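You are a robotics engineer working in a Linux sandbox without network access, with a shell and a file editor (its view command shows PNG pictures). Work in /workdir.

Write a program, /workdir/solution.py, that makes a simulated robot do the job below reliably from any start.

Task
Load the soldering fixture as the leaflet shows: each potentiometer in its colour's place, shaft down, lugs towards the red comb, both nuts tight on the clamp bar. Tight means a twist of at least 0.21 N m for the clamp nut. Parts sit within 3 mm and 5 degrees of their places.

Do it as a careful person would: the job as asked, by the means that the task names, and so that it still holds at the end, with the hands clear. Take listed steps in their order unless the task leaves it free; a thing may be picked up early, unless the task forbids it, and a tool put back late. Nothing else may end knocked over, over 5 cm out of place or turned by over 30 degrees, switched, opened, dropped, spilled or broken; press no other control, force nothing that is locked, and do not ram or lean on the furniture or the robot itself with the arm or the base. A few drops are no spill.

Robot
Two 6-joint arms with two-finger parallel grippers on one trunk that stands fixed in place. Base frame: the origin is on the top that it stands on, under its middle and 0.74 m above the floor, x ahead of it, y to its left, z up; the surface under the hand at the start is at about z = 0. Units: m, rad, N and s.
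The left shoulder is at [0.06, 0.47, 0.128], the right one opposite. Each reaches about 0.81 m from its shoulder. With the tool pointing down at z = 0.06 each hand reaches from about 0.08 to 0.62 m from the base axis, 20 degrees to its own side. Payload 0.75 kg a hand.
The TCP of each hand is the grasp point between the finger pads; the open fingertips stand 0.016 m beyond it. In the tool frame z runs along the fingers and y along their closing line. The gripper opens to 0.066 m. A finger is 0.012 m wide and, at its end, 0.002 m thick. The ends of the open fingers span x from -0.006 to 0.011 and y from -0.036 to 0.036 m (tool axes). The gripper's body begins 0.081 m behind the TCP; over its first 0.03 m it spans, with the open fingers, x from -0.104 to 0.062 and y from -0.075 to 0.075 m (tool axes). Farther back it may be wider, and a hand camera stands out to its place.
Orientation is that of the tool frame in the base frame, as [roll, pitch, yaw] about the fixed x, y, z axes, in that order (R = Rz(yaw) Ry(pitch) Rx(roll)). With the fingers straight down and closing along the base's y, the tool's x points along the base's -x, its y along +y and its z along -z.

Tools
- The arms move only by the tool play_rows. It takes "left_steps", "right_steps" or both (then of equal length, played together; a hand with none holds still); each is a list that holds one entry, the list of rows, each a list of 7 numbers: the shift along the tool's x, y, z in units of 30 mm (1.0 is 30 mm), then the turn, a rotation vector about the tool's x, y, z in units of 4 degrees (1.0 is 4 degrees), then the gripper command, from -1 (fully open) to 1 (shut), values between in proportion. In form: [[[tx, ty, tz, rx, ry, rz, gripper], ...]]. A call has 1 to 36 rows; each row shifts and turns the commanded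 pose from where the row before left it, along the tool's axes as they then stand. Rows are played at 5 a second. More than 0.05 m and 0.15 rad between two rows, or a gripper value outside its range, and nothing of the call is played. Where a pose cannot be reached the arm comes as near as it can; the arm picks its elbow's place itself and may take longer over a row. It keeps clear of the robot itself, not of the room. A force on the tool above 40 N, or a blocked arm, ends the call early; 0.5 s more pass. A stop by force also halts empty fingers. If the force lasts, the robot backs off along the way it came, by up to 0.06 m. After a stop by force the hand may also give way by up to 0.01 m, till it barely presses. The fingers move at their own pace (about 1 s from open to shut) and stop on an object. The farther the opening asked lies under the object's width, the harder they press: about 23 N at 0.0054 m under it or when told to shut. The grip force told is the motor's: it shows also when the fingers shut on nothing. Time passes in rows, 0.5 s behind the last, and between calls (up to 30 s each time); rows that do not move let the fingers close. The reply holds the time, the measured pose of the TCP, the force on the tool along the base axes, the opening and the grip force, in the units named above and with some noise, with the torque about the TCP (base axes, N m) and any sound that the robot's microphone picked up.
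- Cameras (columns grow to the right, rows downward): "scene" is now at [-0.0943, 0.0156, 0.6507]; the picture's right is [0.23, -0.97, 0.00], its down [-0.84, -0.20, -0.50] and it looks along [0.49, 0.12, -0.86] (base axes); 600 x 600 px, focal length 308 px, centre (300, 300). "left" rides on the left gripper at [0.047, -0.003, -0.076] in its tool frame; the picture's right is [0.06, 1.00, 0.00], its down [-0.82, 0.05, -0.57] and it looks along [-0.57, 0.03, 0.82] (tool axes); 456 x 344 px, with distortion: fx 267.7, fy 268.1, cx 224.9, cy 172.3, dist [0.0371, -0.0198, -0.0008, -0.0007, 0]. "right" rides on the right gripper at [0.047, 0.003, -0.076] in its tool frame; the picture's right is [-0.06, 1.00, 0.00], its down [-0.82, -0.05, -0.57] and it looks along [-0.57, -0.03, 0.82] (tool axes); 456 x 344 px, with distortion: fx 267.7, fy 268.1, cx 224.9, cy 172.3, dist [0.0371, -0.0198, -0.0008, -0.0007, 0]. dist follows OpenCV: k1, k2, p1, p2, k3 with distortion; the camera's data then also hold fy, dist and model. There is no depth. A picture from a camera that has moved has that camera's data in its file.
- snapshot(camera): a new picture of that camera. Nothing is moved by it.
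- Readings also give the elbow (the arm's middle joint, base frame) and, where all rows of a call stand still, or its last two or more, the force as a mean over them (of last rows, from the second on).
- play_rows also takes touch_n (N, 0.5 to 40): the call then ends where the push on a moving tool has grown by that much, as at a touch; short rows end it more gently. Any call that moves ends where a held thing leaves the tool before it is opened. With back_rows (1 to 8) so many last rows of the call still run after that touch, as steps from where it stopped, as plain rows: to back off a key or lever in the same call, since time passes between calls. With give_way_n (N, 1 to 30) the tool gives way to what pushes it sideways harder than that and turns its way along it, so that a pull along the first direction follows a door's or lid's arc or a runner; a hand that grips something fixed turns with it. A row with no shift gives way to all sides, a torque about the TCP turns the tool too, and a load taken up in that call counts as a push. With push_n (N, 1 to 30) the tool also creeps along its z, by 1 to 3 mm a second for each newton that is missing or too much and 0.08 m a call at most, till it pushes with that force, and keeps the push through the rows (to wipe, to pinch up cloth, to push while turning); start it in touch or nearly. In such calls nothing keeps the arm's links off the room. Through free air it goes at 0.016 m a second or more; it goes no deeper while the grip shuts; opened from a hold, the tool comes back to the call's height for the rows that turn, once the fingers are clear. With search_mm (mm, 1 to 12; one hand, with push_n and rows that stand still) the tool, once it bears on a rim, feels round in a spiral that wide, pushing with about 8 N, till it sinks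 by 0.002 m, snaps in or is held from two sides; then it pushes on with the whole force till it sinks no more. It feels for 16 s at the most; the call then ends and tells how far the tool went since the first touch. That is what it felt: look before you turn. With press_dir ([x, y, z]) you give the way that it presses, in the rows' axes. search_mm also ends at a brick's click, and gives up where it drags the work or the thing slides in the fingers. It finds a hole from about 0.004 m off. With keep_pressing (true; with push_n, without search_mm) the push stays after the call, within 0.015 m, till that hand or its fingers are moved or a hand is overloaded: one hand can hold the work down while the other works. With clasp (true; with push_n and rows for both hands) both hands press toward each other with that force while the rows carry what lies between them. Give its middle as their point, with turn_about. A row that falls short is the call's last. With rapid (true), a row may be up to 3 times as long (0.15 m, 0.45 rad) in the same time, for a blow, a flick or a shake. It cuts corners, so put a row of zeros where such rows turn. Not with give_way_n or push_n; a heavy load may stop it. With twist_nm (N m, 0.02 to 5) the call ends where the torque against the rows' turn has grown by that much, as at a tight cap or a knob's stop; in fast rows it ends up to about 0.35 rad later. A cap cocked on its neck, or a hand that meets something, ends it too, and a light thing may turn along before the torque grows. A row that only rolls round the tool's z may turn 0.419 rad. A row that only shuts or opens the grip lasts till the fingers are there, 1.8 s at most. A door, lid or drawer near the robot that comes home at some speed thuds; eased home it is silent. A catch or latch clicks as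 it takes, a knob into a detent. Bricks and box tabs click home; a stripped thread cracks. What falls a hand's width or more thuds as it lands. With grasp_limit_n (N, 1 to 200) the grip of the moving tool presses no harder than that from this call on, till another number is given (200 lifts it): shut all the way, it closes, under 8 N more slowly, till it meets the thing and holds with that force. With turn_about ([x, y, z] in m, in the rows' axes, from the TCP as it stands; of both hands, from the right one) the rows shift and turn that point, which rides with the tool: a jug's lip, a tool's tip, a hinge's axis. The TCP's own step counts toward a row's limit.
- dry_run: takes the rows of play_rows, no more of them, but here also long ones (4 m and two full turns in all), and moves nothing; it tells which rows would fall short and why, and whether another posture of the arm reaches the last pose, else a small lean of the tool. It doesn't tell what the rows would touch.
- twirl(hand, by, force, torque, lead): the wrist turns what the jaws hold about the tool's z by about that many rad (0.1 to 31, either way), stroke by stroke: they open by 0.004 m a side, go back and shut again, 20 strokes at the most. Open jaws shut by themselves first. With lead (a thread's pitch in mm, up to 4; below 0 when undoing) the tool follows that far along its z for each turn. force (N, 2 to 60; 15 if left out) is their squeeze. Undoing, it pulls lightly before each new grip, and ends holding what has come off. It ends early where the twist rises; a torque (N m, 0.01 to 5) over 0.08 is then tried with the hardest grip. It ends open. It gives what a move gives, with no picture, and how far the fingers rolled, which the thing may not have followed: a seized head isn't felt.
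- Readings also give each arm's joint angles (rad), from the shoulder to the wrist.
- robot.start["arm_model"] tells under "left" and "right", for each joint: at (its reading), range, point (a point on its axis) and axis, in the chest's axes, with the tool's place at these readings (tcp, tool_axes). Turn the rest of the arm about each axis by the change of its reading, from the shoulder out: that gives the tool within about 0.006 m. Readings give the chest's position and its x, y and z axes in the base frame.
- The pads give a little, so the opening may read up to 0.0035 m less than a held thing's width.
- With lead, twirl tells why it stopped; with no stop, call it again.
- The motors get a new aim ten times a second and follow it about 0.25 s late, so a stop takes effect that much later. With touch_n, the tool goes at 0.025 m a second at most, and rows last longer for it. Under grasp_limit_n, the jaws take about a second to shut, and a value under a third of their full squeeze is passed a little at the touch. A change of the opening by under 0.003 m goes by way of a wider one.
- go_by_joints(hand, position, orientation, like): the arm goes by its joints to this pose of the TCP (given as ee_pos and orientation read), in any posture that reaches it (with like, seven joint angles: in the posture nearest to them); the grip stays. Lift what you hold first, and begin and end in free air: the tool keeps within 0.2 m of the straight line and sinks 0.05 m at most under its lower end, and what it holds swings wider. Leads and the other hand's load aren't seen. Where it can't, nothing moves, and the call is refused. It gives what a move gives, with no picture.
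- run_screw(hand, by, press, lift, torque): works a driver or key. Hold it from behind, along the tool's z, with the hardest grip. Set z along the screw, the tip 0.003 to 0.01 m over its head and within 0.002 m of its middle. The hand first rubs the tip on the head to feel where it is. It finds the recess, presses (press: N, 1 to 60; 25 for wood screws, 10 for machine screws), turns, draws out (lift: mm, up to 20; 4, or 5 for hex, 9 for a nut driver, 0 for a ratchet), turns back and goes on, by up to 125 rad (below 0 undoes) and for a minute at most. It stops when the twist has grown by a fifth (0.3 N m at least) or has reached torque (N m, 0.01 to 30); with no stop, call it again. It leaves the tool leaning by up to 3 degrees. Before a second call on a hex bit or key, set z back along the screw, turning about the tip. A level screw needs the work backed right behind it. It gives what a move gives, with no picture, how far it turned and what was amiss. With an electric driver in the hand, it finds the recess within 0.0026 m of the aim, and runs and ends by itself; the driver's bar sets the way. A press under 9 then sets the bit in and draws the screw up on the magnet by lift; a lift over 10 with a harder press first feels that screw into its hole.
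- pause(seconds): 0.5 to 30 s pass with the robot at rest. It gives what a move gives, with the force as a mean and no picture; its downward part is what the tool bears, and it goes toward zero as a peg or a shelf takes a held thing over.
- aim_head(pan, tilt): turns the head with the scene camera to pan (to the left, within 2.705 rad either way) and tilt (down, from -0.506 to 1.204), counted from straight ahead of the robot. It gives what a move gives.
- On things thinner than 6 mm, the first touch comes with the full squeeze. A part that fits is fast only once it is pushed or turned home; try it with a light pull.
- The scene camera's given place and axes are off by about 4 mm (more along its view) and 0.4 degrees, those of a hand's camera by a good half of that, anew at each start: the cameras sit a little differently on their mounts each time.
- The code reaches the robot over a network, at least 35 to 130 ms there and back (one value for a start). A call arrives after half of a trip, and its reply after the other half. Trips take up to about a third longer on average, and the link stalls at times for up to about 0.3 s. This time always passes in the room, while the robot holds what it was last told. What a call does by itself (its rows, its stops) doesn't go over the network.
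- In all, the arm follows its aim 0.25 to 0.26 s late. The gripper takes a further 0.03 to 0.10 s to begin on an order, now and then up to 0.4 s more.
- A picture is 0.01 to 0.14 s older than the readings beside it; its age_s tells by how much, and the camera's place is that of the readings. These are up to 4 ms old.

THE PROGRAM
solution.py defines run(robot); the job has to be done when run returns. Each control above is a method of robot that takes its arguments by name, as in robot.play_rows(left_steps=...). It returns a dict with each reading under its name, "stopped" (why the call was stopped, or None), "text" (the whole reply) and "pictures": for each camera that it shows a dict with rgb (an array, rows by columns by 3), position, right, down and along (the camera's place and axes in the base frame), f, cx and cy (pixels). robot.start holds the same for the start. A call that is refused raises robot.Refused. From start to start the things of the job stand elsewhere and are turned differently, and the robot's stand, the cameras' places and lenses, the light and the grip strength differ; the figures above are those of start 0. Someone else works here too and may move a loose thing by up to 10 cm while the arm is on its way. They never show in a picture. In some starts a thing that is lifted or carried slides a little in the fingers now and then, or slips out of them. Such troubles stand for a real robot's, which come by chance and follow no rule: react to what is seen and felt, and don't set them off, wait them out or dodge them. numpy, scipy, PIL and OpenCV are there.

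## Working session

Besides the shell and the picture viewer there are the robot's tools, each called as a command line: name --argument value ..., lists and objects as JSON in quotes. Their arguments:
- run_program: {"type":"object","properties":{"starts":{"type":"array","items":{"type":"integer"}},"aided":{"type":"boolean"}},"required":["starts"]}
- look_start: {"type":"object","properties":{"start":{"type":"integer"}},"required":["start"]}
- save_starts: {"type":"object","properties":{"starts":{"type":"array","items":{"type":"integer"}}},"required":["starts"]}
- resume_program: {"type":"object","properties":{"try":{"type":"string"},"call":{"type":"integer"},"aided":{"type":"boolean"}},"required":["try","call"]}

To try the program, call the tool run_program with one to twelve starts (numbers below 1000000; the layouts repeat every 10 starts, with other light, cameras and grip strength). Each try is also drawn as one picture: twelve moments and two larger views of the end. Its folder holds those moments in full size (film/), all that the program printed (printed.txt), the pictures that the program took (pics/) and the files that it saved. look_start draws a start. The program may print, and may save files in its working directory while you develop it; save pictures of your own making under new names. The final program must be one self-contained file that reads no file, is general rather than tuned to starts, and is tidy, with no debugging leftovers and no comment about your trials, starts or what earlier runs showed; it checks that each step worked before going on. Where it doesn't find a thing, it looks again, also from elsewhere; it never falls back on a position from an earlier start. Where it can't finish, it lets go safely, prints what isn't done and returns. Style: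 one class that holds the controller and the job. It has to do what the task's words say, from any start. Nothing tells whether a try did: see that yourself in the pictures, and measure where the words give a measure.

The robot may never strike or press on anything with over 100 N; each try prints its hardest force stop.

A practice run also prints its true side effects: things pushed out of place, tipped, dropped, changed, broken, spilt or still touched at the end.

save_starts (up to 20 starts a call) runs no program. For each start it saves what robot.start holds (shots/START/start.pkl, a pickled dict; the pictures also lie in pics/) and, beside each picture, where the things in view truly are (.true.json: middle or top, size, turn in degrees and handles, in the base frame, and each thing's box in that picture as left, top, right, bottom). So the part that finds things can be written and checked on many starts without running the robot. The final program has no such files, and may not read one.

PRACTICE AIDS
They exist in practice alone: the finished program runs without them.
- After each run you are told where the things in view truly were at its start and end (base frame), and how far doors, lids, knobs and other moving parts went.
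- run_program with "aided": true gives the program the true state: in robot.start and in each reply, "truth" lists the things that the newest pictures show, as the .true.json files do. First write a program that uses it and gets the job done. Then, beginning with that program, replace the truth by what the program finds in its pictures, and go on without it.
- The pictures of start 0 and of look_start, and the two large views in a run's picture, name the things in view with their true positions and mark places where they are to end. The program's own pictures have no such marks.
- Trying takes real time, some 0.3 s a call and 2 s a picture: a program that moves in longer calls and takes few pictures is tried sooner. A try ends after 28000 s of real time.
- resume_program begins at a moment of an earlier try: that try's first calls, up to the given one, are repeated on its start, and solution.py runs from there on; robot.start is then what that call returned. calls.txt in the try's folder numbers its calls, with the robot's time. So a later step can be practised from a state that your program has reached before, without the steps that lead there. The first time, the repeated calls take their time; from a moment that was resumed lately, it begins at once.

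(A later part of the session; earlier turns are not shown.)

View /workdir/runs/052_start90/film.png

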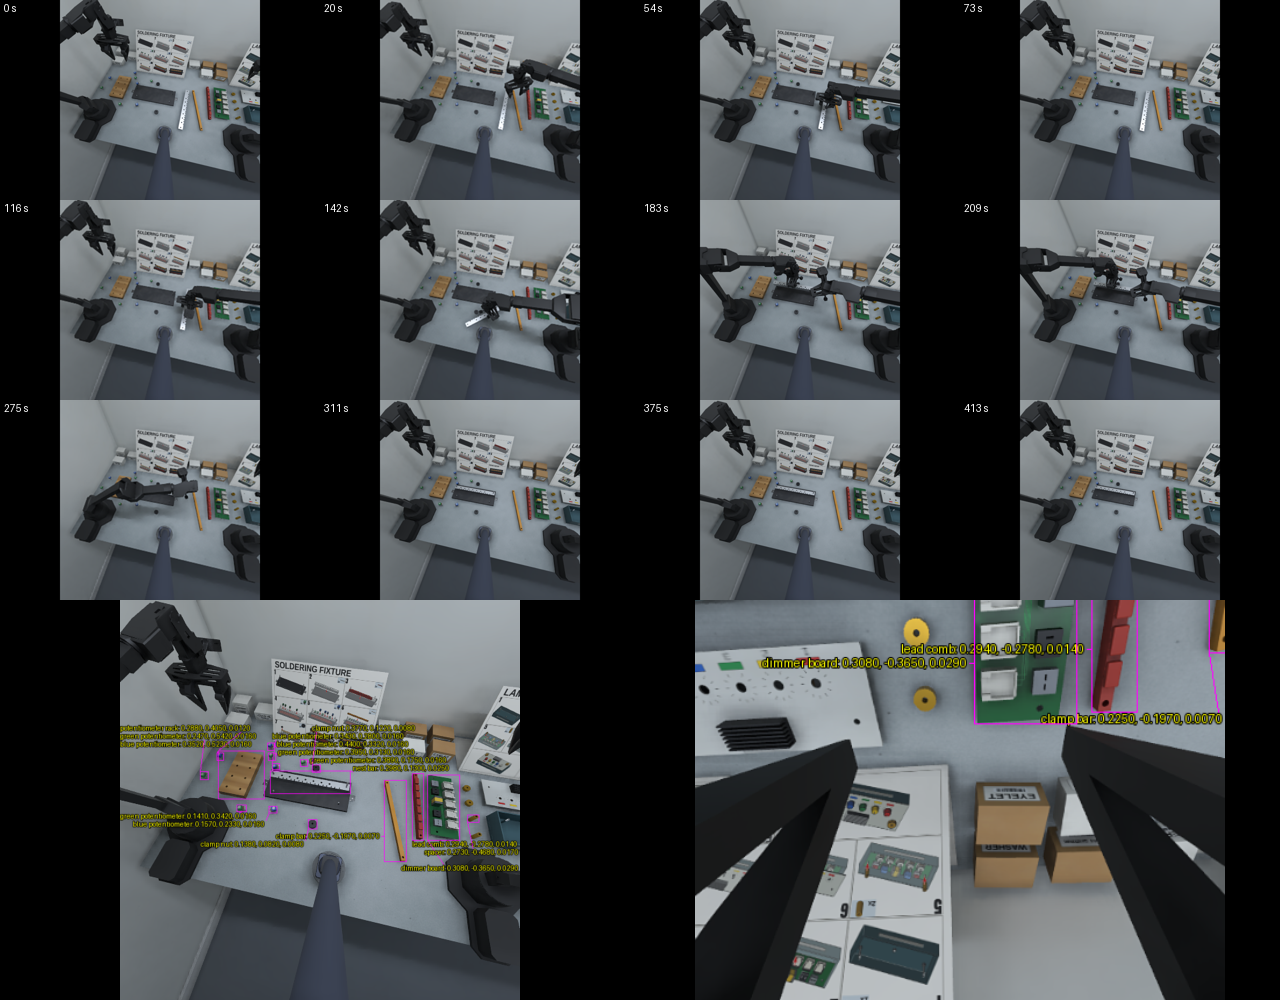

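```bash
cd /workdir; cat src/25_find.py
```

```text
    # ------------------------------------------------------------------ finding things

    def on_bench(self, points, margin=0.0):
        x, y = apply(inverse(self.pose("plate")), points).T[:2] / MM
        return (BENCH_X[0] + margin < x) & (x < BENCH_X[1] - margin) & (BENCH_Y[0] + margin < y) & (y < BENCH_Y[1] - margin)

    def plan_view(self, view, height, skip):
        """The picture laid on a level plane in cells of 2 mm: colours, which cells show, and where they are."""
        x, y = np.meshgrid(np.arange(-0.12, 0.7, 2 * MM), np.arange(-0.42, 0.68, 2 * MM))
        cells = np.stack([x, y, np.full_like(x, height)], axis=-1)
        pixels = np.float32(self.pixels(view, apply(inverse(self.eye(view)), cells)))
        shown = cv2.remap(self.uncovered(view, skip), pixels, None, cv2.INTER_NEAREST) > 0
        if "plate" in self.things:
            shown &= self.on_bench(cells.reshape(-1, 3), -30).reshape(x.shape)
        return cv2.remap(view.rgb, pixels, None, cv2.INTER_LINEAR), shown, cells

    def pattern(self, kind, rgb, table):
        """Spots on a block (x and y in mm, weight) and a field over the plan view on which they add up where it lies."""
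        if kind == "nest":
            dark = tone_of(rgb, "dark")
            spots = [(x, 0, 1 / 14) for x in (-STUD_X, *PLACES_X[:-1], STUD_X)] + [(x + 15.5, 0, -1 / 14) for x in PLACES_X[:-1]]
            spots += [(x + s * 8.8, -11.5, 1 / 45) for x in PLACES_X for s in ENDS]
            field = 5 * (cv2.GaussianBlur(dark, (0, 0), 0.8) - cv2.GaussianBlur(dark, (0, 0), 2.5))
            tinted = cv2.dilate(np.uint8(tone_of(rgb, "wood") > 0.7), np.ones((3, 3)))
            return np.array(spots), np.clip(field, 0, 1 - tinted)
        low, high = self.shapes["nest" if kind == "blank" else kind].boxes[0] / MM * (1, 0.8 if kind == "blank" else 1, 1)
        x, y = np.meshgrid(np.arange(low[0] - 13, high[0] + 14, 2), np.arange(low[1] - 13, high[1] + 14, 2))
        outside = np.maximum.reduce([low[0] - x, x - high[0], low[1] - y, y - high[1]])
        weights = (outside < 0) / np.sum(outside < 0) - (outside > 4) / np.sum(outside > 4)
        tone = {"plate": "dark", "rack": "wood", "comb": "red", "clamp": "orange", "blank": "shiny"}[kind]
        field = 1.3 * (tone_of(rgb, tone) - tone_of(table, tone))
        if kind == "plate":
            field = 0.7 * field - 0.25
        if kind == "clamp":
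            field -= 2 * np.maximum(tone_of(rgb, "red") - 0.6, 0)
        if kind == "comb":
            field -= np.maximum(tone_of(rgb, "green") + 0.6, 0)
        if kind == "blank":
            light = np.uint8(np.clip(rgb.min(axis=2), 0, 255))
            field = 4 * np.log((light + 8.0) / (cv2.morphologyEx(light, cv2.MORPH_OPEN, np.ones((19, 19))) + 8.0)) - 0.2
        return np.column_stack([x.ravel(), y.ravel(), weights.ravel()]), np.clip(field, 0, 1)

    def best_pattern(self, view, kind, height, skip):
        """The score and level pose at which a block's pattern fits best at this height; "blank" is the nest bar's side."""
        rgb, shown, cells = self.plan_view(view, height, [*skip, *self.named("nut", *COLOURS)])
        spots, field = self.pattern(kind, rgb, np.median(rgb[shown], axis=0))
        field, best = np.float32(np.where(shown, field, 0 if kind == "nest" else 0.25)), (-np.inf, None)
        for yaw in {"plate": np.arange(-130, -50, 2), "nest": np.arange(0, 360, 1.5)}.get(kind, np.arange(-90, 90, 2.5)) * DEG:
            kernel = np.zeros((221, 221), np.float32)
            column, row = (apply(spin(z=yaw), spots * (0.5, 0.5, 0))[:, :2] + 110).round().astype(int).T
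            np.add.at(kernel, (row, column), spots[:, 2])
            scores = cv2.filter2D(field, -1, kernel, borderType=cv2.BORDER_CONSTANT)
            _, score, _, (column, row) = cv2.minMaxLoc(scores)
            if score > best[0]:
                best = (score, frame(cells[row, column], (0, 0, yaw)))
        return best

    def find_block(self, view, kind, former=0.0):
        """Looks for the plate, the rack or a bar anywhere on the table and notes it if its outline fits there,
        and no worse than it did at its former place."""
        height, before = self.shapes[kind].boxes[0, 1, 2] * (1 if kind == "nest" else 0.8), self.belief()
        score, pose = self.best_pattern(view, kind, height, [kind, "plate", *set(BARS) - set(self.loose(*BARS))])
        self.put(kind, kind, shift(z=-height) @ pose, [4, 4, 0.05, 0.05, 0.05, 1.2])
        if score < 0.25 or self.fit([view], [kind], [kind]).get(kind, 0) < max(self.MATCH, former - 0.03):
            if former < self.MATCH:
                self.forget(kind)
            else:
                self.come_back(before)
        return kind in self.things

    def merit(self, views, name):
        """Fits a thing and tells how much of the pictures it explains; nothing if it does not match."""
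        match = self.fit(views, [name], [name]).get(name, 0)
        return (match >= self.MATCH) * (match - 0.5) * sum(len(edge.pixel) for edge in self.outlines(views, [name]))

    def fit_bar(self, views, name, pose, spread):
        """Fits a bar in each roll and way round that looks much like this pose; yields merit and belief where it matches."""
        before, half = self.belief(), shift(z=HEIGHT[name] * MM / 2)
        upright = pose @ half @ spin(x=-quarter_of(pose[2, :3]) * np.pi / 2)
        for quarter, flip in product(range(2 if name == "clamp" else 4), range(2 if name == "nest" else 1)):
            self.put(name, name, upright @ spin(z=flip * np.pi) @ spin(x=quarter * np.pi / 2) @ inverse(half), [0] * 6)
            self.loosen(name, in_units(spread), inverse(self.pose(name)) @ upright)
            self.things[name].examined = False
            if merit := self.merit(views, name):
                yield merit, self.belief()
            self.come_back(before)

    def identify_bar(self, views, name):
        """Finds how a bar lies, from a picture from the head and close ones. True if a pose fits them."""
        pose, before, half = self.pose(name), self.belief(), shift(z=HEIGHT[name] * MM / 2)
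        ray = self.eye(views[0])[:3, 3] - pose[:3, 3]
        guesses = [shift(*rise * ray / ray[2]) @ pose @ half @ spin(x=roll) @ inverse(half)
                   for rise, roll in product((0, 0.04), (0, np.pi / 4))]
        options = [option for guess in guesses for option in self.fit_bar(views, name, guess, [12, 10, 12, 8, 3, 2.5])]
        if not options:
            return False
        self.come_back(max(options, key=lambda option: option[0])[1])
        pose = self.pose(name)
        self.come_back(before)
        options += self.fit_bar(views, name, pose, [3, 2, 3, 4, 0.6, 0.4])
        merit, belief = max(options, key=lambda option: option[0])
        self.come_back(belief)
        self.things[name].examined = True
        return merit > 60

    def find_leaflet(self, view):
        """The leaflet leans behind the plate; its outline tells just where."""
        self.put("leaflet", "leaflet", self.pose("plate") @ frame((0, 0.175, 0), (-30 * DEG, 0, 0)), [14, 14, 2, 0.5, 0.3, 2])
        before = self.belief()
        seen = self.fit([view], ["leaflet"], ["leaflet"]).get("leaflet", 0) >= self.MATCH
        pose = self.pose("leaflet") @ shift(y=0 if seen else -0.015)
        self.come_back(before)
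        self.put("leaflet", "leaflet", pose, [0] * 6)

    def new_name(self, kind):
        self.count += 1
        return f"{kind} {self.count}"

    def colour_spots(self, view, colour):
        """Pixels of the patches of this colour that have a potentiometer's size and lie on the bench."""
        strength, eye, clear = tone_of(view.rgb, colour), self.eye(view), self.free_pixels(view)
        mask = cv2.morphologyEx(np.uint8(strength > 0.26), cv2.MORPH_CLOSE, np.ones((2, 2)))
        _, labels, stats, centres = cv2.connectedComponentsWithStats(mask)
        points = self.on_level(view, centres, 0.02)
        depth = apply(inverse(eye), points)[:, 2]
        sizes = stats[:, 4] / (0.016 * view.focal[0] / depth) ** 2
        for label in np.flatnonzero(sizes[1:] > 8) + 1:
            cv2.fillConvexPoly(clear, cv2.convexHull(cv2.findNonZero(np.uint8(labels == label))), 0)
        likely = (0.25 < sizes) & (sizes < 4.5) & (stats[:, 4] >= 5) & self.on_bench(points)
        likely &= (view.camera == "scene") | (depth < 0.45)
        likely &= ~self.hidden(eye[:3, 3], points, {view.camera, *self.things} - {"leaflet"})
        return [centres[k] for k in np.flatnonzero(likely)
                if strength[labels == k].max() > 0.38 and clear[labels == k].mean() > 0.8]

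    def pot_pixel(self, view, name):
        """Where a potentiometer's body should show, and its size there."""
        point = apply(inverse(self.eye(view)) @ self.pose(name), BODY)
        return self.pixels(view, point), 0.016 * view.focal[0] / max(point[2], 0.02)

    def offsets(self, view, name, spots):
        """How far from a potentiometer's body the rays through these pixels pass."""
        origin = self.eye(view)[:3, 3]
        rays = unit(self.on_level(view, spots, 0) - origin) if spots else np.zeros((0, 3))
        return np.linalg.norm(np.cross(rays, apply(self.pose(name), BODY) - origin), axis=1)

    def spot_pots(self, view):
        """Notes the potentiometers that are new in this picture and forgets the loose ones that have gone."""
        for colour in COLOURS:
            spots, vague = self.colour_spots(view, colour), self.unexamined()
            claimed = np.zeros(len(spots), bool)
            for name in set(self.named(*COLOURS)) - set(self.named(colour)):
                claimed |= self.offsets(view, name, spots) < 0.01
            order = {name: (name in vague) + self.offsets(view, name, spots).min(initial=1) for name in self.named(colour)}
            for name in sorted(order, key=order.get):
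                offsets = self.offsets(view, name, spots)
                if name in vague and np.any(offsets + claimed < 0.038):
                    self.note_pot(name, colour, view, spots[np.argmin(offsets + claimed)])
                elif (name in vague and np.any(offsets < 0.022)) or self.has_gone(view, name):
                    self.forget(name)
                    continue
                claimed |= self.offsets(view, name, spots) < 0.022
            while not claimed.all():
                self.note_pot(name := self.new_name(colour), colour, view, spots[claimed.argmin()])
                claimed |= self.offsets(view, name, spots) < 0.022

    def note_pot(self, name, colour, view, pixel):
        """Notes a potentiometer of which only the place in a picture is known."""
        self.put(name, colour, shift(*self.on_level(view, pixel, 0.02)[0, :2]), [6, 6, 6, 1, 1, 1])

    def has_gone(self, view, name):
        """Whether a loose potentiometer's place is in plain sight and shows nothing of its colour."""
        thing, (pixel, size) = self.things[name], self.pot_pixel(view, name)
        inside = np.all((pixel > 1.5 * size) & (pixel < np.subtract(view.rgb.shape[1::-1], 1.5 * size)))
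        if thing.hand or thing.seated or size < 5 or not inside:
            return False
        free = cv2.getRectSubPix(np.float32(self.uncovered(view, [name, "plate"])), (int(1.5 * size) + 1,) * 2, tuple(pixel))
        return free.min() > 0.5 and tone_of(cv2.getRectSubPix(view.rgb, (int(size),) * 2, tuple(pixel)), thing.kind).max() < 0.3

    def spot_nuts(self, view):
        """Notes the new dark patches of a nut's size in a picture. Once a nut has been carried, it may lie in any way."""
        rgb, shown, cells = self.plan_view(view, 0.011, self.named(*COLOURS))
        light = np.where(shown, rgb.max(axis=2), np.median(rgb[shown]))
        radius = np.hypot(*np.meshgrid(*[np.arange(-26, 27, 2)] * 2))
        inner, ring = radius < 12.5, np.abs(radius - 22) < 3.5
        score = cv2.filter2D(np.log(light + 8), -1, ring / ring.sum() - inner / inner.sum(), borderType=cv2.BORDER_REPLICATE)
        score = np.pad(score[13:-13, 13:-13], 13)
        while score.max() > 0.35:
            row, column = np.unravel_index(score.argmax(), score.shape)
            cv2.circle(score, (int(column), int(row)), 12, 0, -1)
            patch = light[row - 13:row + 14, column - 13:column + 14]
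            if np.percentile(patch[inner], 88) < 0.68 * np.percentile(patch[ring], 30) and self.on_bench(cells[row, column]):
                name = self.new_name("nut")
                self.put(name, "nut", shift(*cells[row, column, :2]), [3, 3, 0.05, 0.05, 0.05, 0.05])
                if "nut" in self.handled:
                    self.things[name].examined = False
                elif not self.merit([view], name):
                    self.forget(name)

    def identify_nut(self, views, name):
        """Finds whether a nut is upright, upside down or on its rim, from close pictures. True if a pose fits them."""
        place, before, options = self.middle(name)[:2], self.belief(), []
        for tilt, yaw in [(0, 0), (180, self.random.uniform(0, 90)), *product([90], range(0, 360, 30))]:
            rest = spin(z=yaw * DEG) @ spin(x=tilt * DEG) @ shift(z=-9 * MM)
            self.put(name, "nut", shift(*place, -self.lowest("nut", rest)) @ rest, [0] * 6)
            self.loosen(name, in_units([6, 6, 0.3, 0.3, 0.3, 12 * (tilt == 90)]), inverse(rest))
            options.append((self.merit(views, name), self.belief()))
            self.come_back(before)
        merit, belief = max(options, key=lambda option: option[0])
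        self.come_back(belief)
        return merit > 0

    def pot_evidence(self, view, name):
        """For each pixel, how much it speaks for body, disc, lug board, shaft and lug."""
        rgb, size = view.rgb, self.pot_pixel(view, name)[1]
        coloured = np.clip(8 * (tone_of(rgb, self.things[name].kind) - 0.33), -2, 2)
        light = np.log(rgb.mean(axis=2) + 8)
        around = np.log(cv2.medianBlur(np.uint8(rgb.mean(axis=2).clip(0, 255)), 2 * int(size) + 1) + 8.0)
        brown = np.minimum.reduce([8 * tone_of(rgb, "wood") - 1.1, 20 * tone_of(rgb, "red"), (140 - rgb[..., 1]) / 15])
        tinted = np.ptp(rgb, axis=2) > 0.22 * rgb.max(axis=2)
        shaft = np.clip(8 * cv2.GaussianBlur(np.abs(light - around), (0, 0), size / 25) - 0.5, -0.5, 0.5)
        lug = np.clip(14 * (light - cv2.GaussianBlur(light, (0, 0), size / 9)) - 0.4, -0.8, 1.5)
        disc = np.clip(3 * (light - np.log(70)), -1.5, 0.6) - np.maximum(coloured, 0)
        board = np.clip(brown, -1.5, 2) * self.uncovered(view, ["plate", "nest", *self.named(*COLOURS)])
        fields = np.stack([coloured, disc, board, np.where(tinted, -0.5, shaft), np.where(coloured > 0, -1, lug)])
        return np.pad(fields * self.free_pixels(view), ((0, 0), (1, 1), (1, 1)))

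    def pot_scores(self, view, evidence, poses):
        """The evidence that a potentiometer's visible surface gathers at each of these poses."""
        eye, surface = self.eye(view), self.surface
        turns, centres = poses[:, :3, :3], poses[:, :3] @ np.r_[BODY, 1]
        origin = np.einsum("hji,hj->hi", turns, eye[:3, 3] - centres)
        sight = origin[:, None] - surface.points
        facing = np.maximum(np.einsum("hpi,pi->hp", unit(sight), surface.normals), 0)
        half = np.array([7.7, 7.7, 5.7]) * MM
        low, high = (-half - surface.points) / (sight + 1e-9), (half - surface.points) / (sight + 1e-9)
        enter, leave = np.minimum(low, high).max(axis=2), np.maximum(low, high).min(axis=2)
        points = (surface.points @ turns.transpose(0, 2, 1) + centres[:, None] - eye[:3, 3]) @ eye[:3, :3]
        column, row = np.clip(self.pixels(view, points).round() + 1, 0, np.subtract(evidence.shape[:0:-1], 1)).astype(int).T
        weights = facing * ((enter > leave) | (leave < 0)) * surface.areas / points[..., 2] ** 2
        return np.sum(weights * evidence[surface.looks, row.T, column.T], axis=1) * view.focal[0] ** 2

    def pot_judge(self, views, name):
        """A function that tells how well each of some poses of a potentiometer explains these pictures."""
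        seen = [(view, self.pot_evidence(view, name), self.pot_pixel(view, name)[1]) for view in views]
        return lambda poses: sum(self.pot_scores(view, evidence, poses) / size ** 2 for view, evidence, size in seen)

    def best_twin(self, name, judge):
        """The best of the poses that give a potentiometer's body its present outline, and by how much it is better."""
        twins = np.array([self.pose(name) @ shift(*BODY) @ spin(y=flip * np.pi) @ spin(z=quarter * np.pi / 2) @ shift(*-BODY)
                          for flip in range(2) for quarter in range(4)])
        scores = judge(twins) + [min(self.lowest(self.things[name].kind, twin) / 0.005 + 0.8, 0) for twin in twins]
        return twins[scores.argmax()], scores.max() - scores[0]

    def lowest(self, kind, pose):
        return apply(pose, self.shapes[kind].cloud)[:, 2].min()

    def pot_guesses(self, view, name, pixel, judge):
        """Poses for a potentiometer whose body shows at a pixel, one from each way to rest, the best first."""
        colour, ray = self.things[name].kind, unit(self.on_level(view, pixel, 0)[0] - self.eye(view)[:3, 3])
        found = []
        for rest in pot_rests():
            height = -self.lowest(colour, rest @ shift(*-BODY))
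            poses = np.array([frame(self.on_level(view, pixel, height + up * MM)[0], (0, 0, yaw * DEG)) @ rest
                              for up in (0, 12, 24, 34) for yaw in range(0, 360, 10)])
            for width in (1, 0.8, 0.6, 0.45, 0.3):
                poses = np.repeat(poses[np.argsort(-judge(poses @ shift(*-BODY)))[:8]], 12, axis=0)
                noise = self.random.normal(size=(len(poses), 7)) * width * (np.arange(len(poses)) % 12 > 0)[:, None]
                poses[:, :3, :3] = Rotation.from_rotvec(noise[:, :3] * 7 * DEG).as_matrix() @ poses[:, :3, :3]
                poses[:, :3, 3] += noise[:, 3:6] * 0.8 * MM + noise[:, 6:] * ray * 4 * MM
            scores = judge(poses := poses @ shift(*-BODY))
            found.append((scores.max(), poses[scores.argmax()]))
        return [pose for _, pose in sorted(found, key=lambda pair: -pair[0])]

    def fit_pot(self, views, name, guess, spread):
        """Fits a potentiometer's outline from a guess whose spread is given about its body, in the room's axes."""
        self.put(name, self.things[name].kind, guess, [0] * 6)
        self.loosen(name, in_units(spread), inverse(guess) @ shift(*apply(guess, BODY)))
        return self.fit(views, [name], [name]).get(name, 0)

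    def identify_pot(self, views, name):
        """Finds how a potentiometer stands or lies, from close pictures. True if a pose fits them."""
        view, colour = views[-1], self.things[name].kind
        offsets = self.offsets(view, name, spots := self.colour_spots(view, colour))
        if offsets.min(initial=1) > 0.026:
            return False
        judge, free = self.pot_judge(views, name), [2.5, 2.5, 2.5, 6, 6, 6]
        before, options = self.belief(), []
        for guess in self.pot_guesses(view, name, spots[offsets.argmin()], judge)[:3]:
            match = self.fit_pot(views, name, guess, free)
            twin, _ = self.best_twin(name, judge)
            options.append((judge(twin[None])[0] + match, twin))
            self.come_back(before)
        match = self.fit_pot(views, name, max(options, key=lambda option: option[0])[1], free)
        if self.bring_to_rest(views, name, match) < self.MATCH:
            return False
        self.things[name].examined = True
        self.spot_pots(view)
        return True

    def bring_to_rest(self, views, name, match):
        """Fits a potentiometer anew as resting on the table, squarely if it may be, unless that matches clearly worse
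        or something else bears it."""
        kind, pose, before = self.things[name].kind, self.pose(name), self.belief()
        others = merged(self.bodies([*SIDE, *self.named(*COLOURS)]))
        centre, up = apply(pose, BODY), max(np.vstack([pose[:3, :3].T, -pose[:3, :3].T]), key=lambda axis: axis[2])
        square = shift(*centre) @ frame(turn=unit(np.cross(up, (0, 0, 1))) * np.arccos(min(up[2], 1))) @ shift(*-centre) @ pose
        for rest, tilt, most, allowance in ((square, 0.3, 20, 0.18), (pose, 2, 90, 0.08)):
            gap = self.lowest(kind, rest)
            borne = distance(shift(z=-gap) @ rest, self.shapes[kind], others) < -0.3 * MM
            if up[2] > np.cos(most * DEG) and gap < (1.5 if borne else 4) * MM:
                resting = self.fit_pot(views, name, shift(z=-gap) @ rest, [1.5, 1.5, 0.3, tilt, tilt, 2])
                if resting > max(match - allowance, min(match, self.MATCH)):
                    return resting
                self.come_back(before)
        return match
```

```bash
cd /workdir; cat src/40_look.py; python - <<'E'
import os
f=sorted(os.listdir('runs/052_start90/pics'))
print(len(f), f[-16:])
print([x for x in os.listdir('runs/052_start90')])
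E
```

```text
    # ------------------------------------------------------------------ looking

    def view(self, camera):
        return self.make_view(camera, self.robot.snapshot(camera=camera)["pictures"][camera])

    def look(self, views, name=None):
        """Fits everything known to these pictures, with a wider search for one thing."""
        names = [each for each in self.things if each not in ("leaflet", *self.unexamined())]
        large = [each for each in names if each in ("plate", "rack", *BARS) and each != name and not self.things[each].hand]
        match = self.fit(views, names, large, [name] if name else [])
        if name in match and self.things[name].kind in COLOURS and self.best_twin(name, self.pot_judge(views, name))[1] > 0.25:
            match[name] = 0
        return match

    def face(self, hand, point, span, headings=range(0, 360, 30), leans=VIEW_LEANS, skip=(), anew=False):
        """Brings a hand's camera to see a point from a distance, in the open part of its picture; `anew`: from another side."""
        mount, options, room = self.mount(hand), [], self.room(hand)
        sight = mount[:3, 3] + span * np.array([-np.sin(17 * DEG), 0, np.cos(17 * DEG)])
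        side = unit((self.tool(hand) @ mount)[:3, 3] - point)
        for heading, lean, farther in product(headings, leans, (0, 0.035, 0.08)):
            pose = tool_down(point, heading * DEG, lean * DEG) @ shift(*-sight * (1 + farther / span))
            if (q := self.reach(hand, pose)) is not None:
                change = np.arccos(min(side @ unit((pose @ mount)[:3, 3] - point), 1))
                cost = self.rows_between(hand, self.arms[hand].q, q) + abs(lean - leans[0]) / 2 + farther / 0.003
                cost += 200 * self.hidden((pose @ mount)[:3, 3], np.array([point]), [hand, *skip])[0]
                options.append((cost + 2 * anew * max(32 - change / DEG, 0) + 5 * self.whim(pose), q, pose))
        for _, q, pose in sorted(options, key=lambda option: option[0]):
            if np.all(self.gaps(hand, q, room, FULL_OPENING) > (0.012, 0.02, 0.05)):
                return self.travel(hand, pose, FULL_OPENING)
        raise RuntimeError(f"the {hand} camera has no clear view")

    def calibrate(self, hand):
        """Looks at the bench in several postures, so that the arm's errors become known."""
        plate = self.pose("plate")
        if hand == "left":
            plans = [(-170, -25, 0.3, 0, 0), (-160, -25, 0.22, -90, 15), (-160, -25, 0.19, 60, -15), (150, -25, 0.2, -60, 20)]
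        else:
            plans = [(230, -50, 0.3, 60, 0), (170, -30, 0.22, 90, 20), (270, -60, 0.2, 0, -10), (250, -90, 0.2, 160, 0)]
        self.park(self.other(hand))
        good = 0
        for x, y, span, heading, lean in plans:
            self.face(hand, apply(plate, np.array([x, y, 30]) * MM), span, [heading + turn for turn in (0, 30, -30, 60, -60)],
                      [lean + more for more in (0, 15, -15, 30)], self.named(*COLOURS, "nut"))
            view = self.view(hand)
            large = self.named("plate", "rack", *BARS)
            good += max(self.fit([view], large + self.named("nut"), large).values(), default=0) > 0.7
        if good < 2:
            raise RuntimeError(f"the {hand} camera's pictures do not fit the bench")

    def survey(self):
        """Looks over the bench from the head: notes the parts that are new or have moved, forgets those gone."""
        view = self.view("scene")
        match = self.look([view])
        for kind in reversed(BARS):
            if kind not in self.things or not self.things[kind].seated:
                self.find_block(view, kind, match.get(kind, 0))
        for name in self.named("nut"):
            if not self.things[name].seated and match.get(name, 0) < 0.7:
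                self.forget(name)
        for name in self.handled.intersection(self.loose(*BARS)):
            self.things[name].examined = False
        step = self.open_step()
        if step and step.kind == "nut" and not step.part:
            self.start_nut(self.new_name("nut"), step)
            if self.fit([view], [step.part]).get(step.part, 0) < 0.7:
                self.drop_nut(step)
        self.spot_pots(view)
        self.spot_nuts(view)

    def seek(self, kind):
        """Looks for a missing part from the head, then with the hands' cameras all over the bench."""
        self.park_both()
        self.survey()
        if kind in BARS and kind not in self.things:
            self.hunt(self.view("scene"), kind)
        for x, y in ((0, -40), (-170, 60), (-300, 0), (-170, -150), (40, -230), (40, 110), (200, -180), (220, 60), (350, -100)):
            if self.loose(kind):
                return
            hand = "left" if x < 100 else "right"
            self.park(self.other(hand))
            try:
                self.face(hand, apply(self.pose("plate"), (x * MM, y * MM, 0.02)), 0.27, skip=list(self.things))
            except RuntimeError as trouble:
                print("trouble:", trouble)
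                continue
            view = self.view(hand)
            self.look([view])
            self.spot_pots(view)
            self.spot_nuts(view)
            if kind in BARS:
                self.hunt(view, kind)
        if not self.loose(kind):
            raise RuntimeError(f"no loose {kind} part is in sight")

    def hunt(self, view, bar):
        """Examines what looks most like a bar in a picture; it may lie in any way, also on the fixture."""
        score, pose = self.best_pattern(view, "blank" if bar == "nest" else bar, 0.03, ["plate", *BARS])
        if score > 0.35:
            self.put(bar, bar, pose @ shift(z=-HEIGHT[bar] * MM), [0] * 6)
            with suppress(RuntimeError):
                self.examine(bar)

    def examine(self, name):
        """Finds how a part lies, from close by. It is forgotten if that fails."""
        kind, found = self.things[name].kind, False
        hand = "left" if self.radius("left", self.pose(name)) < 0.62 else "right"
        self.things[name].examined = False
        try:
            found = (self.examine_bar if name in BARS else self.examine_small)(hand, name)
        finally:
            if not found and name in self.things:
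                self.forget(name)
        if not found:
            raise RuntimeError(f"a {kind} part was not where it had been seen")

    def examine_small(self, hand, name):
        """Looks at a potentiometer or nut from two sides; only a slanting view shows which way up a nut is."""
        self.park(self.other(hand))
        nut, views = self.things[name].kind == "nut", []
        while name in self.things and len(views) < 2:
            for view in views:
                self.keep(view)
            self.face(hand, self.middle(name), 0.145, leans=VIEW_LEANS[::-1] if nut else VIEW_LEANS,
                      skip=[name, *self.named(*COLOURS)], anew=bool(views))
            views.append(self.view(hand))
            self.look(views[-1:])
            self.spot_pots(views[-1])
        return name in self.things and (self.identify_nut if nut else self.identify_pot)(views, name)

    def examine_bar(self, hand, name):
        """Looks at a bar from the head, and across each of its halves."""
        self.park_both()
        pose, views = self.pose(name), [self.view("scene")]
        headings = np.arctan2(pose[1, 0], pose[0, 0]) / DEG + np.array([90, -90, 60, -60, 120, -120])
        for end in ENDS:
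            for view in views[1:]:
                self.keep(view)
            with suppress(RuntimeError):
                self.face(hand, apply(pose, (end * 0.085, 0, 0.015)), 0.19, headings, (15, 30, 0, 45), list(self.things))
                views.append(self.view(hand))
                self.look(views[-1:])
        return len(views) > 1 and self.identify_bar(views, name)

140 ['213_left.json', '213_left.png', '215_left.json', '215_left.png', '219_scene.json', '219_scene.png', '221_left.json', '221_left.png', '223_left.json', '223_left.png', '227_scene.json', '227_scene.png', '229_left.json', '229_left.png', '231_left.json', '231_left.png']
['film', 'calls.txt', 'solution.py', 'printed.txt', 'pics', 'film.png']
```

```bash
cd /workdir; python - <<'E'
import os,cv2,numpy as np
d='runs/052_start90/pics/'
f=sorted(x for x in os.listdir(d) if x.endswith('png'))
print(f[-34:])
sc=[x for x in f if 'scene' in x]
a=cv2.imread(d+sc[-1]); a=cv2.resize(a[200:380,150:480],None,fx=4,fy=4,interpolation=cv2.INTER_CUBIC)
ls=[cv2.resize(cv2.imread(d+x),(440,332)) for x in f[-26:] if 'left' in x][:6]
im=np.vstack([a,np.hstack(ls[:3]),np.hstack(ls[3:6])])
cv2.imwrite('tmp.jpg',im)
E
```

```text
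['135_left.png', '136_right.png', '137_scene.png', '143_left.png', '144_right.png', '145_scene.png', '149_left.png', '154_left.png', '159_scene.png', '161_left.png', '164_left.png', '168_scene.png', '170_left.png', '172_left.png', '177_scene.png', '179_left.png', '183_scene.png', '185_left.png', '187_left.png', '192_scene.png', '194_left.png', '196_left.png', '201_scene.png', '203_left.png', '205_left.png', '211_scene.png', '213_left.png', '215_left.png', '219_scene.png', '221_left.png', '223_left.png', '227_scene.png', '229_left.png', '231_left.png']
```

View /workdir/tmp.jpg

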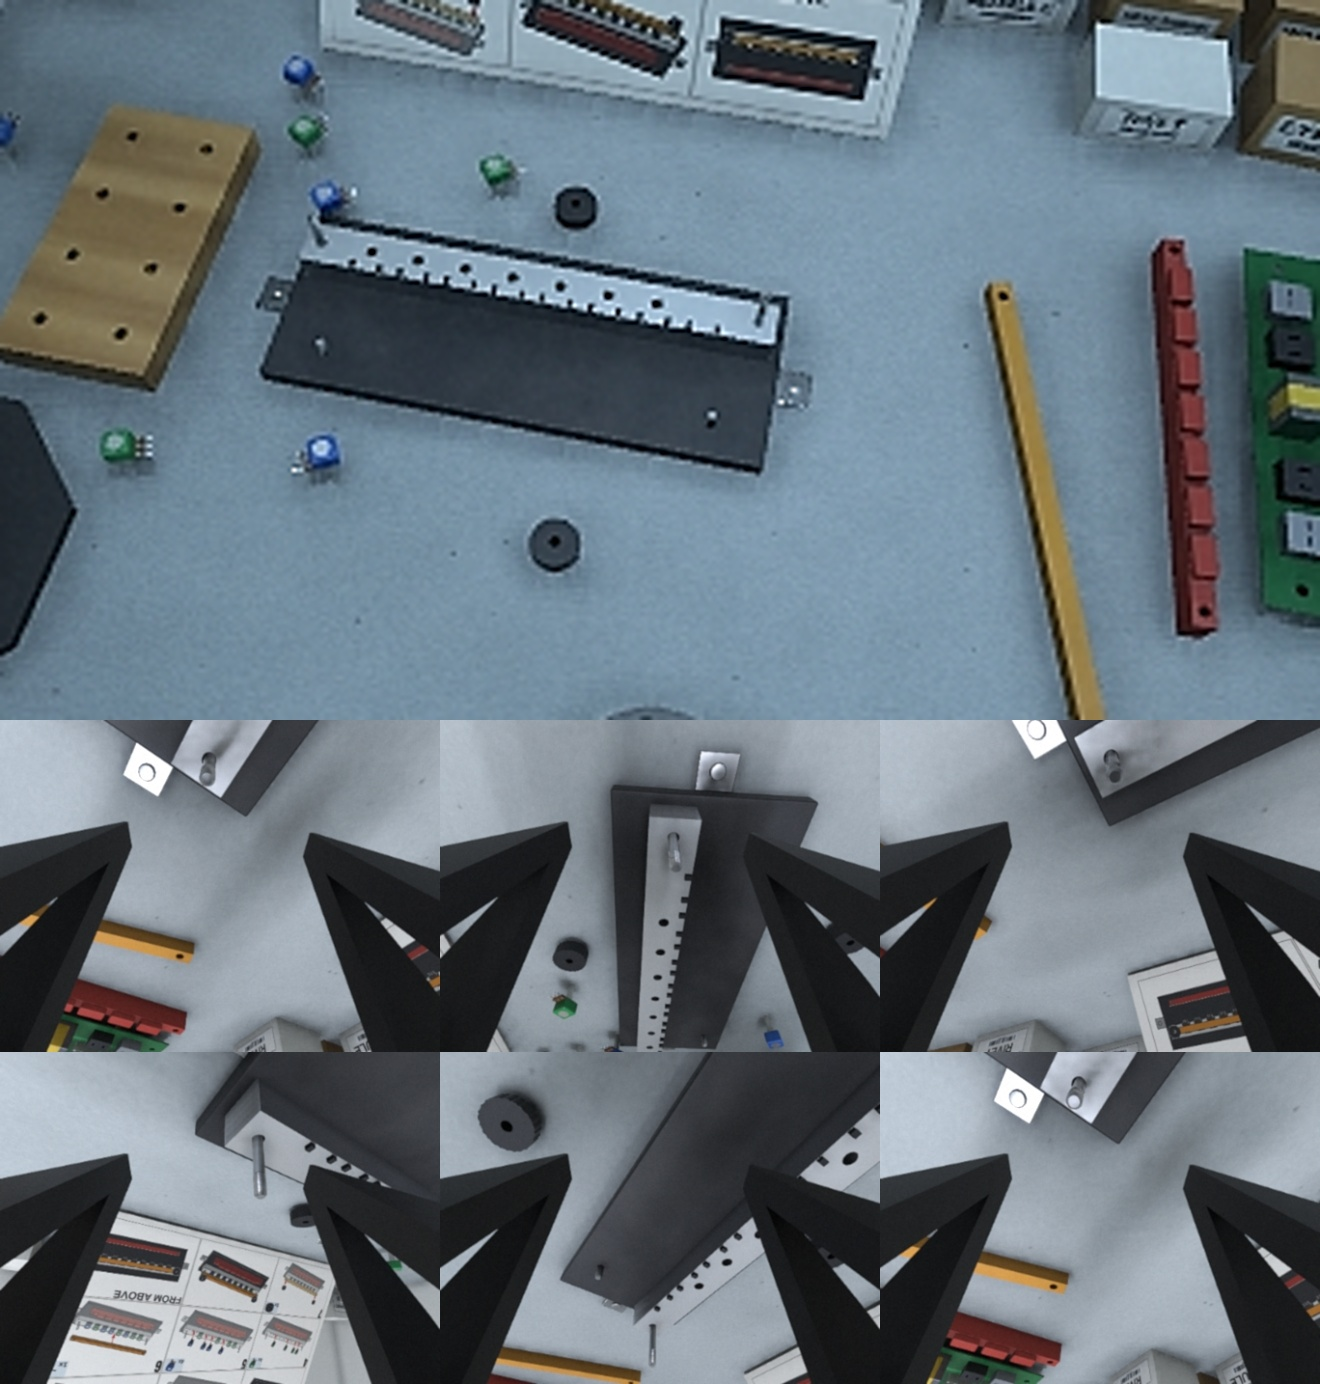

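```bash
cd /workdir; cat src/00_head.py; grep -n "def tone_of" -A28 src/10_shapes.py
```

```text
"""Load the soldering fixture: nest bar, comb, eight potentiometers, clamp bar and two nuts.

The arms' readings are too coarse for these fits, so one Kalman state holds the arms' calibration,
the cameras' mounts and the pose of every part, and each picture refines it by matching the parts'
outlines. The joints are driven against their friction to the angles that this state asks for.
"""
from collections import Counter, defaultdict, namedtuple
from contextlib import suppress
from functools import lru_cache
from itertools import islice, product, takewhile
from types import SimpleNamespace

import cv2
import numpy as np
from scipy.sparse.csgraph import dijkstra
from scipy.spatial import ConvexHull
from scipy.spatial.transform import Rotation

MM = 0.001
DEG = np.pi / 180
SIDE = {"left": 1, "right": -1}
UPPER_ARM, ELBOW_OFFSET, FOREARM, WRIST_TO_TCP = 0.3, 0.05955, 0.3, 0.1997
FULL_OPENING = 0.066
GAMMA = 1.6  # an edge lies true in about linear light, where the cameras blur it
LIFTING_REACH, LOWERING_REACH = 0.51, 0.56  # from the shoulder, with the heavy nest bar

# Fixture frame, in mm: origin on the table midway between the studs, x along the bars, -y to the comb.
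PLATE_TOP, STUD_X, STUD_TOP = 12, 142, 67
PIN_X, PIN_Y, PIN_TOP = 124, -65.4, 24
NEST_TOP, SHAFT, POT_TOP, CLAMP_TOP = 22, 20, 32, 14
BODY = np.array([0, 0, 26 * MM])  # the middle of a potentiometer's body, from the end of its shaft
PLACES_X = (np.arange(8) - 3.5) * 31
PLACE_COLOURS = ("green", "green", "blue", "green", "blue", "blue", "green", "blue")
BENCH_X, BENCH_Y = (-460, 450), (-400, 290)
COLOURS = ("green", "blue")
BARS = ("nest", "comb", "clamp")
ENDS = (-1, 1)
WIDTH = {"nest": 28, "comb": 14, "clamp": 14, "nut": 29.4, "green": 16, "blue": 16}
HEIGHT = {"nest": NEST_TOP, "comb": 28, "clamp": CLAMP_TOP}
KNURL, PITCH = 0.6 * MM, 1 * MM
LEANS, VIEW_LEANS = (0, 10, -10, 20, -20, 30, -30, 40, -40), (0, 15, -15, 30, -30, 45)

# What a hand does with a part: brings it to its seat, sets it on a spot, drags it along a way, or else turns it over.
Move = namedtuple("Move", "hand grasp seat spot way", defaults=[None] * 3)


def frame(position=(0, 0, 0), turn=(0, 0, 0)):
    pose = np.eye(4)
    pose[:3, :3] = cv2.Rodrigues(np.asarray(turn, float))[0]
    pose[:3, 3] = position
    return pose


def shift(x=0.0, y=0.0, z=0.0):
    return frame((x, y, z))


def spin(x=0.0, y=0.0, z=0.0):
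    return frame(turn=(x, y, z))


def inverse(pose):
    back = np.eye(4)
    back[:3, :3] = pose[:3, :3].T
    back[:3, 3] = -pose[:3, 3] @ pose[:3, :3]
    return back


def apply(pose, points):
    return np.asarray(points) @ pose[:3, :3].T + pose[:3, 3]


def turn_of(pose):
    return Rotation.from_matrix(pose[:3, :3]).as_rotvec()


def lean_of(pose):
    """How far a tool pose is from pointing straight down."""
    return np.arccos(np.clip(-pose[2, 2], -1, 1))


def twist_of(pose):
    return np.r_[pose[:3, 3], turn_of(pose)]


def in_units(spread):
    """Three lengths in mm and three angles in degrees, in m and rad."""
    return np.multiply(spread, [MM] * 3 + [DEG] * 3)


def ramp(rows):
    """Shares of a move, row by row, with a gentle start and end."""
    count = np.arange(int(np.ceil(rows)) + (2 if rows > 1 else 0) or 1)
    steps = np.minimum(np.minimum(count, count[::-1]) + 1, 3)
    return np.cumsum(steps) / steps.sum()


def unit(vectors):
    return vectors / np.maximum(np.linalg.norm(vectors, axis=-1, keepdims=True), 1e-12)


def adjoint(pose):
    """Maps a small shift and turn in the pose's own axes to a twist about the outer origin."""
    matrix = np.zeros((6, 6))
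    matrix[:3, :3] = matrix[3:, 3:] = pose[:3, :3]
    matrix[:3, 3:] = np.cross(pose[:3, 3], pose[:3, :3].T).T
    return matrix


def tool_down(position, heading, lean=0.0):
    """Tool pose with the camera looking towards `heading` and the fingers leaning that way."""
    return frame(position, (0, 0, heading)) @ spin(y=np.pi - lean)


181:def tone_of(rgb, tone):
182-    """A value that is about one higher on a surface of this tone than beside it."""
183-    red, green, blue = rgb[..., 0], rgb[..., 1], rgb[..., 2]
184-    if tone.startswith("not "):
185-        return -tone_of(rgb, tone[4:])
186-    if tone == "blue":
187-        return 2 * (blue - red) / (blue + red + 20)
188-    if tone == "green":
189-        return 3.5 * (2 * green - red - blue) / (2 * green + red + blue + 40)
190-    if tone == "red":
191-        return 2 * (red - green) / (red + green + 20)
192-    if tone == "orange":
193-        return 1.8 * (red - blue) / (red + blue + 20)
194-    if tone == "wood":
195-        return 3 * (red - blue) / (red + blue + 20)
196-    if tone in ("pale", "shiny"):
197-        return np.log(red + 8) * (1 if tone == "pale" else 3)
198-    return -1.6 * np.log((red + green + blue) / 3 + 8)
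199-
200-
201-def crossings(starts, ends, boxes):
202-    """Where each line, counted from 0 at its start to 1 at its end, enters each box."""
203-    step = (ends - starts)[:, None]
204-    step = np.where(np.abs(step) < 1e-9, 1e-9, step)
205-    low, high = (boxes[:, 0] - starts) / step, (boxes[:, 1] - starts) / step
206-    enter, leave = np.minimum(low, high).max(axis=2), np.maximum(low, high).min(axis=2)
207-    return np.where((enter < leave) & (leave > 0), enter, np.inf)
208-
209-
```

```bash
cd /workdir; grep -n "def " src/20_class.py | tr '\n' ' ' | cut -c1-3000; echo; grep -n "def make_view" -A42 src/20_class.py; grep -n "def __init__" -A42 src/20_class.py; cat ct.py | head -40
```

```text
34:    def __init__(self, robot): 48:    def new_arm(self, hand): 64:    def read_pose(reply, hand): 67:    def links(self, hand, q): 76:    def joint_twists(self, hand, q): 81:    def solve(self, hand, pose): 95:    def footing(self, hand): 99:    def tool(self, hand, q=None): 105:    def joints_for(self, hand, pose): 113:    def value(self, name): 116:    def set_slot(self, name, spread): 126:    def loosen(self, name, spread, about=None): 131:    def put(self, name, kind, pose, spread, hand=None): 137:    def forget(self, name): 145:    def belief(self): 149:    def come_back(self, belief): 152:    def named(self, *kinds): 155:    def unexamined(self): 159:    def local_pose(self, name): 162:    def pose(self, name): 166:    def middle(self, name): 170:    def quarter(self, name): 174:    def tool_twists(self, hand): 182:    def thing_twists(self, name): 191:    def picture_pose(picture): 195:    def make_view(self, camera, picture): 215:    def keep(self, view): 220:    def eye(self, view): 226:    def mount(self, hand): 230:    def eye_twists(self, view): 236:    def pixels(view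, points): 247:    def on_level(self, view, pixels, height): 254:    def free_pixels(self, view, margin=3): 268:    def arm_bodies(self, hand, q=None, opening=None): 276:    def bodies(self, skip): 285:    def hidden(self, origin, points, skip): 294:    def uncovered(self, view, skip=()): 308:    def outline(self, view, name): 345:    def scan(self, edge, reach): 364:    def find_edges(self, edge, limit): 379:    def search(self, edges): 404:    def outlines(self, views, names): 408:    def in_sight(self, view, name): 415:    def refine(self, views, names, prior): 440:    def share(self, edges): 446:    def fit(self, views, names, *searches): 465:    def fit_fingers(self, view): 

195:    def make_view(self, camera, picture):
196-        rgb = cv2.GaussianBlur(picture["rgb"].astype(np.float32), (0, 0), 0.5)
197-        sample = rgb[::4, ::4].reshape(-1, 3)
198-        grey = np.median(sample[(sample.min(axis=1) > 0.65 * sample.max(axis=1)) & (sample[:, 1] >= np.median(sample))], axis=0)
199-        view = SimpleNamespace(
200-            camera=camera, slot="scene" if camera == "scene" else None,
201-            rgb=rgb * (140 / grey), noise=0.6 if camera == "scene" else 0.3,
202-            bias=(0.6, 0.6, 0.6) if camera == "scene" else (0.12, 0.12, 0.25),
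203-            given=self.picture_pose(picture), focal=np.array([picture["f"], picture.get("fy", picture["f"])]),
204-            centre=np.array([picture["cx"], picture["cy"]]), lens=np.array(picture.get("dist", np.zeros(5)), float))
205-        for hand, arm in self.arms.items():
206-            kept = np.exp(-np.abs(arm.q - arm.seen_q) @ [2, 2, 2, 1, 1, 1])
207-            slot = self.slots[hand + " play"]
208-            self.state[slot] *= kept
209-            self.covariance[slot] *= kept
210-            self.covariance[:, slot] *= kept
211-            self.loosen(hand + " play", self.PLAY_SPREAD * np.sqrt(1 - kept ** 2))
212-            arm.seen_q = arm.q
213-        return view
214-
215-    def keep(self, view):
216-        """Lets a hand's picture stay in use after the arm has moved on."""
217-        view.given, view.slot = self.eye(view), "kept"
218-        self.set_slot("kept", in_units([1.2, 1.2, 1.2, 0.25, 0.25, 0.25]))
219-
220-    def eye(self, view):
221-        """The camera's true pose."""
222-        if view.slot:
223-            return view.given @ frame(self.value(view.slot)[:3], self.value(view.slot)[3:])
224-        return self.tool(view.camera) @ self.mount(view.camera)
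225-
226-    def mount(self, hand):
227-        error = self.value(hand + " mount")
228-        return self.arms[hand].mount @ frame(error[:3], error[3:])
229-
230-    def eye_twists(self, view):
231-        twists = np.zeros((6, len(self.state))) if view.slot else self.tool_twists(view.camera)
232-        twists[:, self.slots[view.slot or view.camera + " mount"]] = adjoint(self.eye(view))
233-        return twists
234-
235-    @staticmethod
236-    def pixels(view, points):
237-        """Pixels of points in the camera's frame."""
34:    def __init__(self, robot):
35-        self.robot = robot
36-        self.shapes = part_shapes()
37-        self.random = np.random.default_rng(0)
38-        self.state, self.covariance, self.slots = np.zeros(0), np.zeros((0, 0)), {}
39-        self.things, self.count = {}, 0
40-        self.surface = pot_surface()
41-        self.arms = {hand: self.new_arm(hand) for hand in SIDE}
42-        self.set_slot("scene", self.SCENE_SPREAD)
43-        self.todo, self.uncalibrated = self.steps(), ["right", "left"]
44-        self.tried, self.handled, self.setbacks, self.goal = [], set(), [], np.eye(4)
45-
46-    # ------------------------------------------------------------------ kinematics
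47-
48-    def new_arm(self, hand):
49-        start = self.robot.start
50-        model = start["arm_model"][hand]
51-        signs = np.array([-SIDE[hand], 1, 1, -SIDE[hand], 1, -SIDE[hand]])
52-        joints = [0, 1, 3, 4, 5, 6]
53-        self.set_slot(hand, self.ARM_SPREAD)
54-        self.set_slot(hand + " play", self.PLAY_SPREAD)
55-        self.set_slot(hand + " mount", self.MOUNT_SPREAD)
56-        q = signs * np.array(start[hand + "_joint angles"])[joints]
57-        return SimpleNamespace(
58-            shoulder=np.add(model["point"][1], start["chest position"]), signs=signs, joints=joints,
59-            q=q, seen_q=q, aim=q, aim_known=False, rising=np.ones(6, bool), learnt=np.zeros(6),
60-            grip=-1.0, opening=start[hand + "_opening"], push=0.0, twist=0.0,
61-            mount=inverse(self.read_pose(start, hand)) @ self.picture_pose(start["pictures"][hand]))
62-
63-    @staticmethod
64-    def read_pose(reply, hand):
65-        return frame(reply[hand + "_ee_pos"], Rotation.from_euler("xyz", reply[hand + "_orientation"]).as_rotvec())
66-
67-    def links(self, hand, q):
68-        """Frames at the base, shoulder, elbow, forearm, wrist and TCP for these joint angles."""
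69-        base = frame(self.arms[hand].shoulder, (0, 0, q[0]))
70-        shoulder = base @ spin(y=q[1])
71-        elbow = shoulder @ frame((ELBOW_OFFSET, 0, UPPER_ARM), (0, q[2], 0))
72-        forearm = elbow @ spin(z=q[3])
73-        wrist = forearm @ frame((0, 0, FOREARM), (0, q[4], 0))
74-        return base, shoulder, elbow, forearm, wrist, wrist @ frame((0, 0, WRIST_TO_TCP), (0, 0, q[5]))
75-
76-    def joint_twists(self, hand, q):
exec(open('cpl.py').read())
import time,re
def replay(run,cp):
    log=pickle.load(open(f'runs/{run}/log.pkl','rb'))[1];L=load(run,cp)
    def at(i):
        for j in range(i-1,-1,-1):
            if 'left_joint angles' in log[j][2]: L.note(log[j][2]);break
        cam=log[i-1][1]['camera'];return L.make_view(cam,log[i-1][2]['pictures'][cam])
    snaps=[(i+1,k['camera']) for i,(n,k,r) in enumerate(log) if n=='snapshot' and i>=cp]
    return L,at,snaps
def show(L,name): return f"q{L.quarter(name)} {apply(L.pose(name),(0,0,HEIGHT[name]*MM/2))*1e3} {Rotation.from_matrix(L.pose(name)[:3,:3]).as_euler('xyz')/DEG}"
if __name__=='__main__':
  for run,cp in (('049_start67',504),('049_start64',565),('049_start64',579)):
    L,at,snaps=replay(run,cp);print(run,snaps[:3],show(L,'clamp'))
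    v=at(snaps[0][0])
    for skip in (['clamp'],['plate',*BARS]):
        s,p=L.best_pattern(v,'clamp',0.0112,skip);print('  pattern',skip,round(s,2),mm(p))
    views=[v]
    for c,_ in snaps[1:3]:
        if len(views)>1: L.keep(views[-1])
        views.append(at(c));L.look(views[-1:])
    b=L.belief()
    for how in ('as is','unmasked'):
        L.come_back(b)
        if how=='unmasked': L.put('clamp','clamp',shift(z=-0.0112)@p,[0]*6)
        t=time.time();r=L.identify_bar(views,'clamp');print('  ',how,r,show(L,'clamp'),round(time.time()-t))
```

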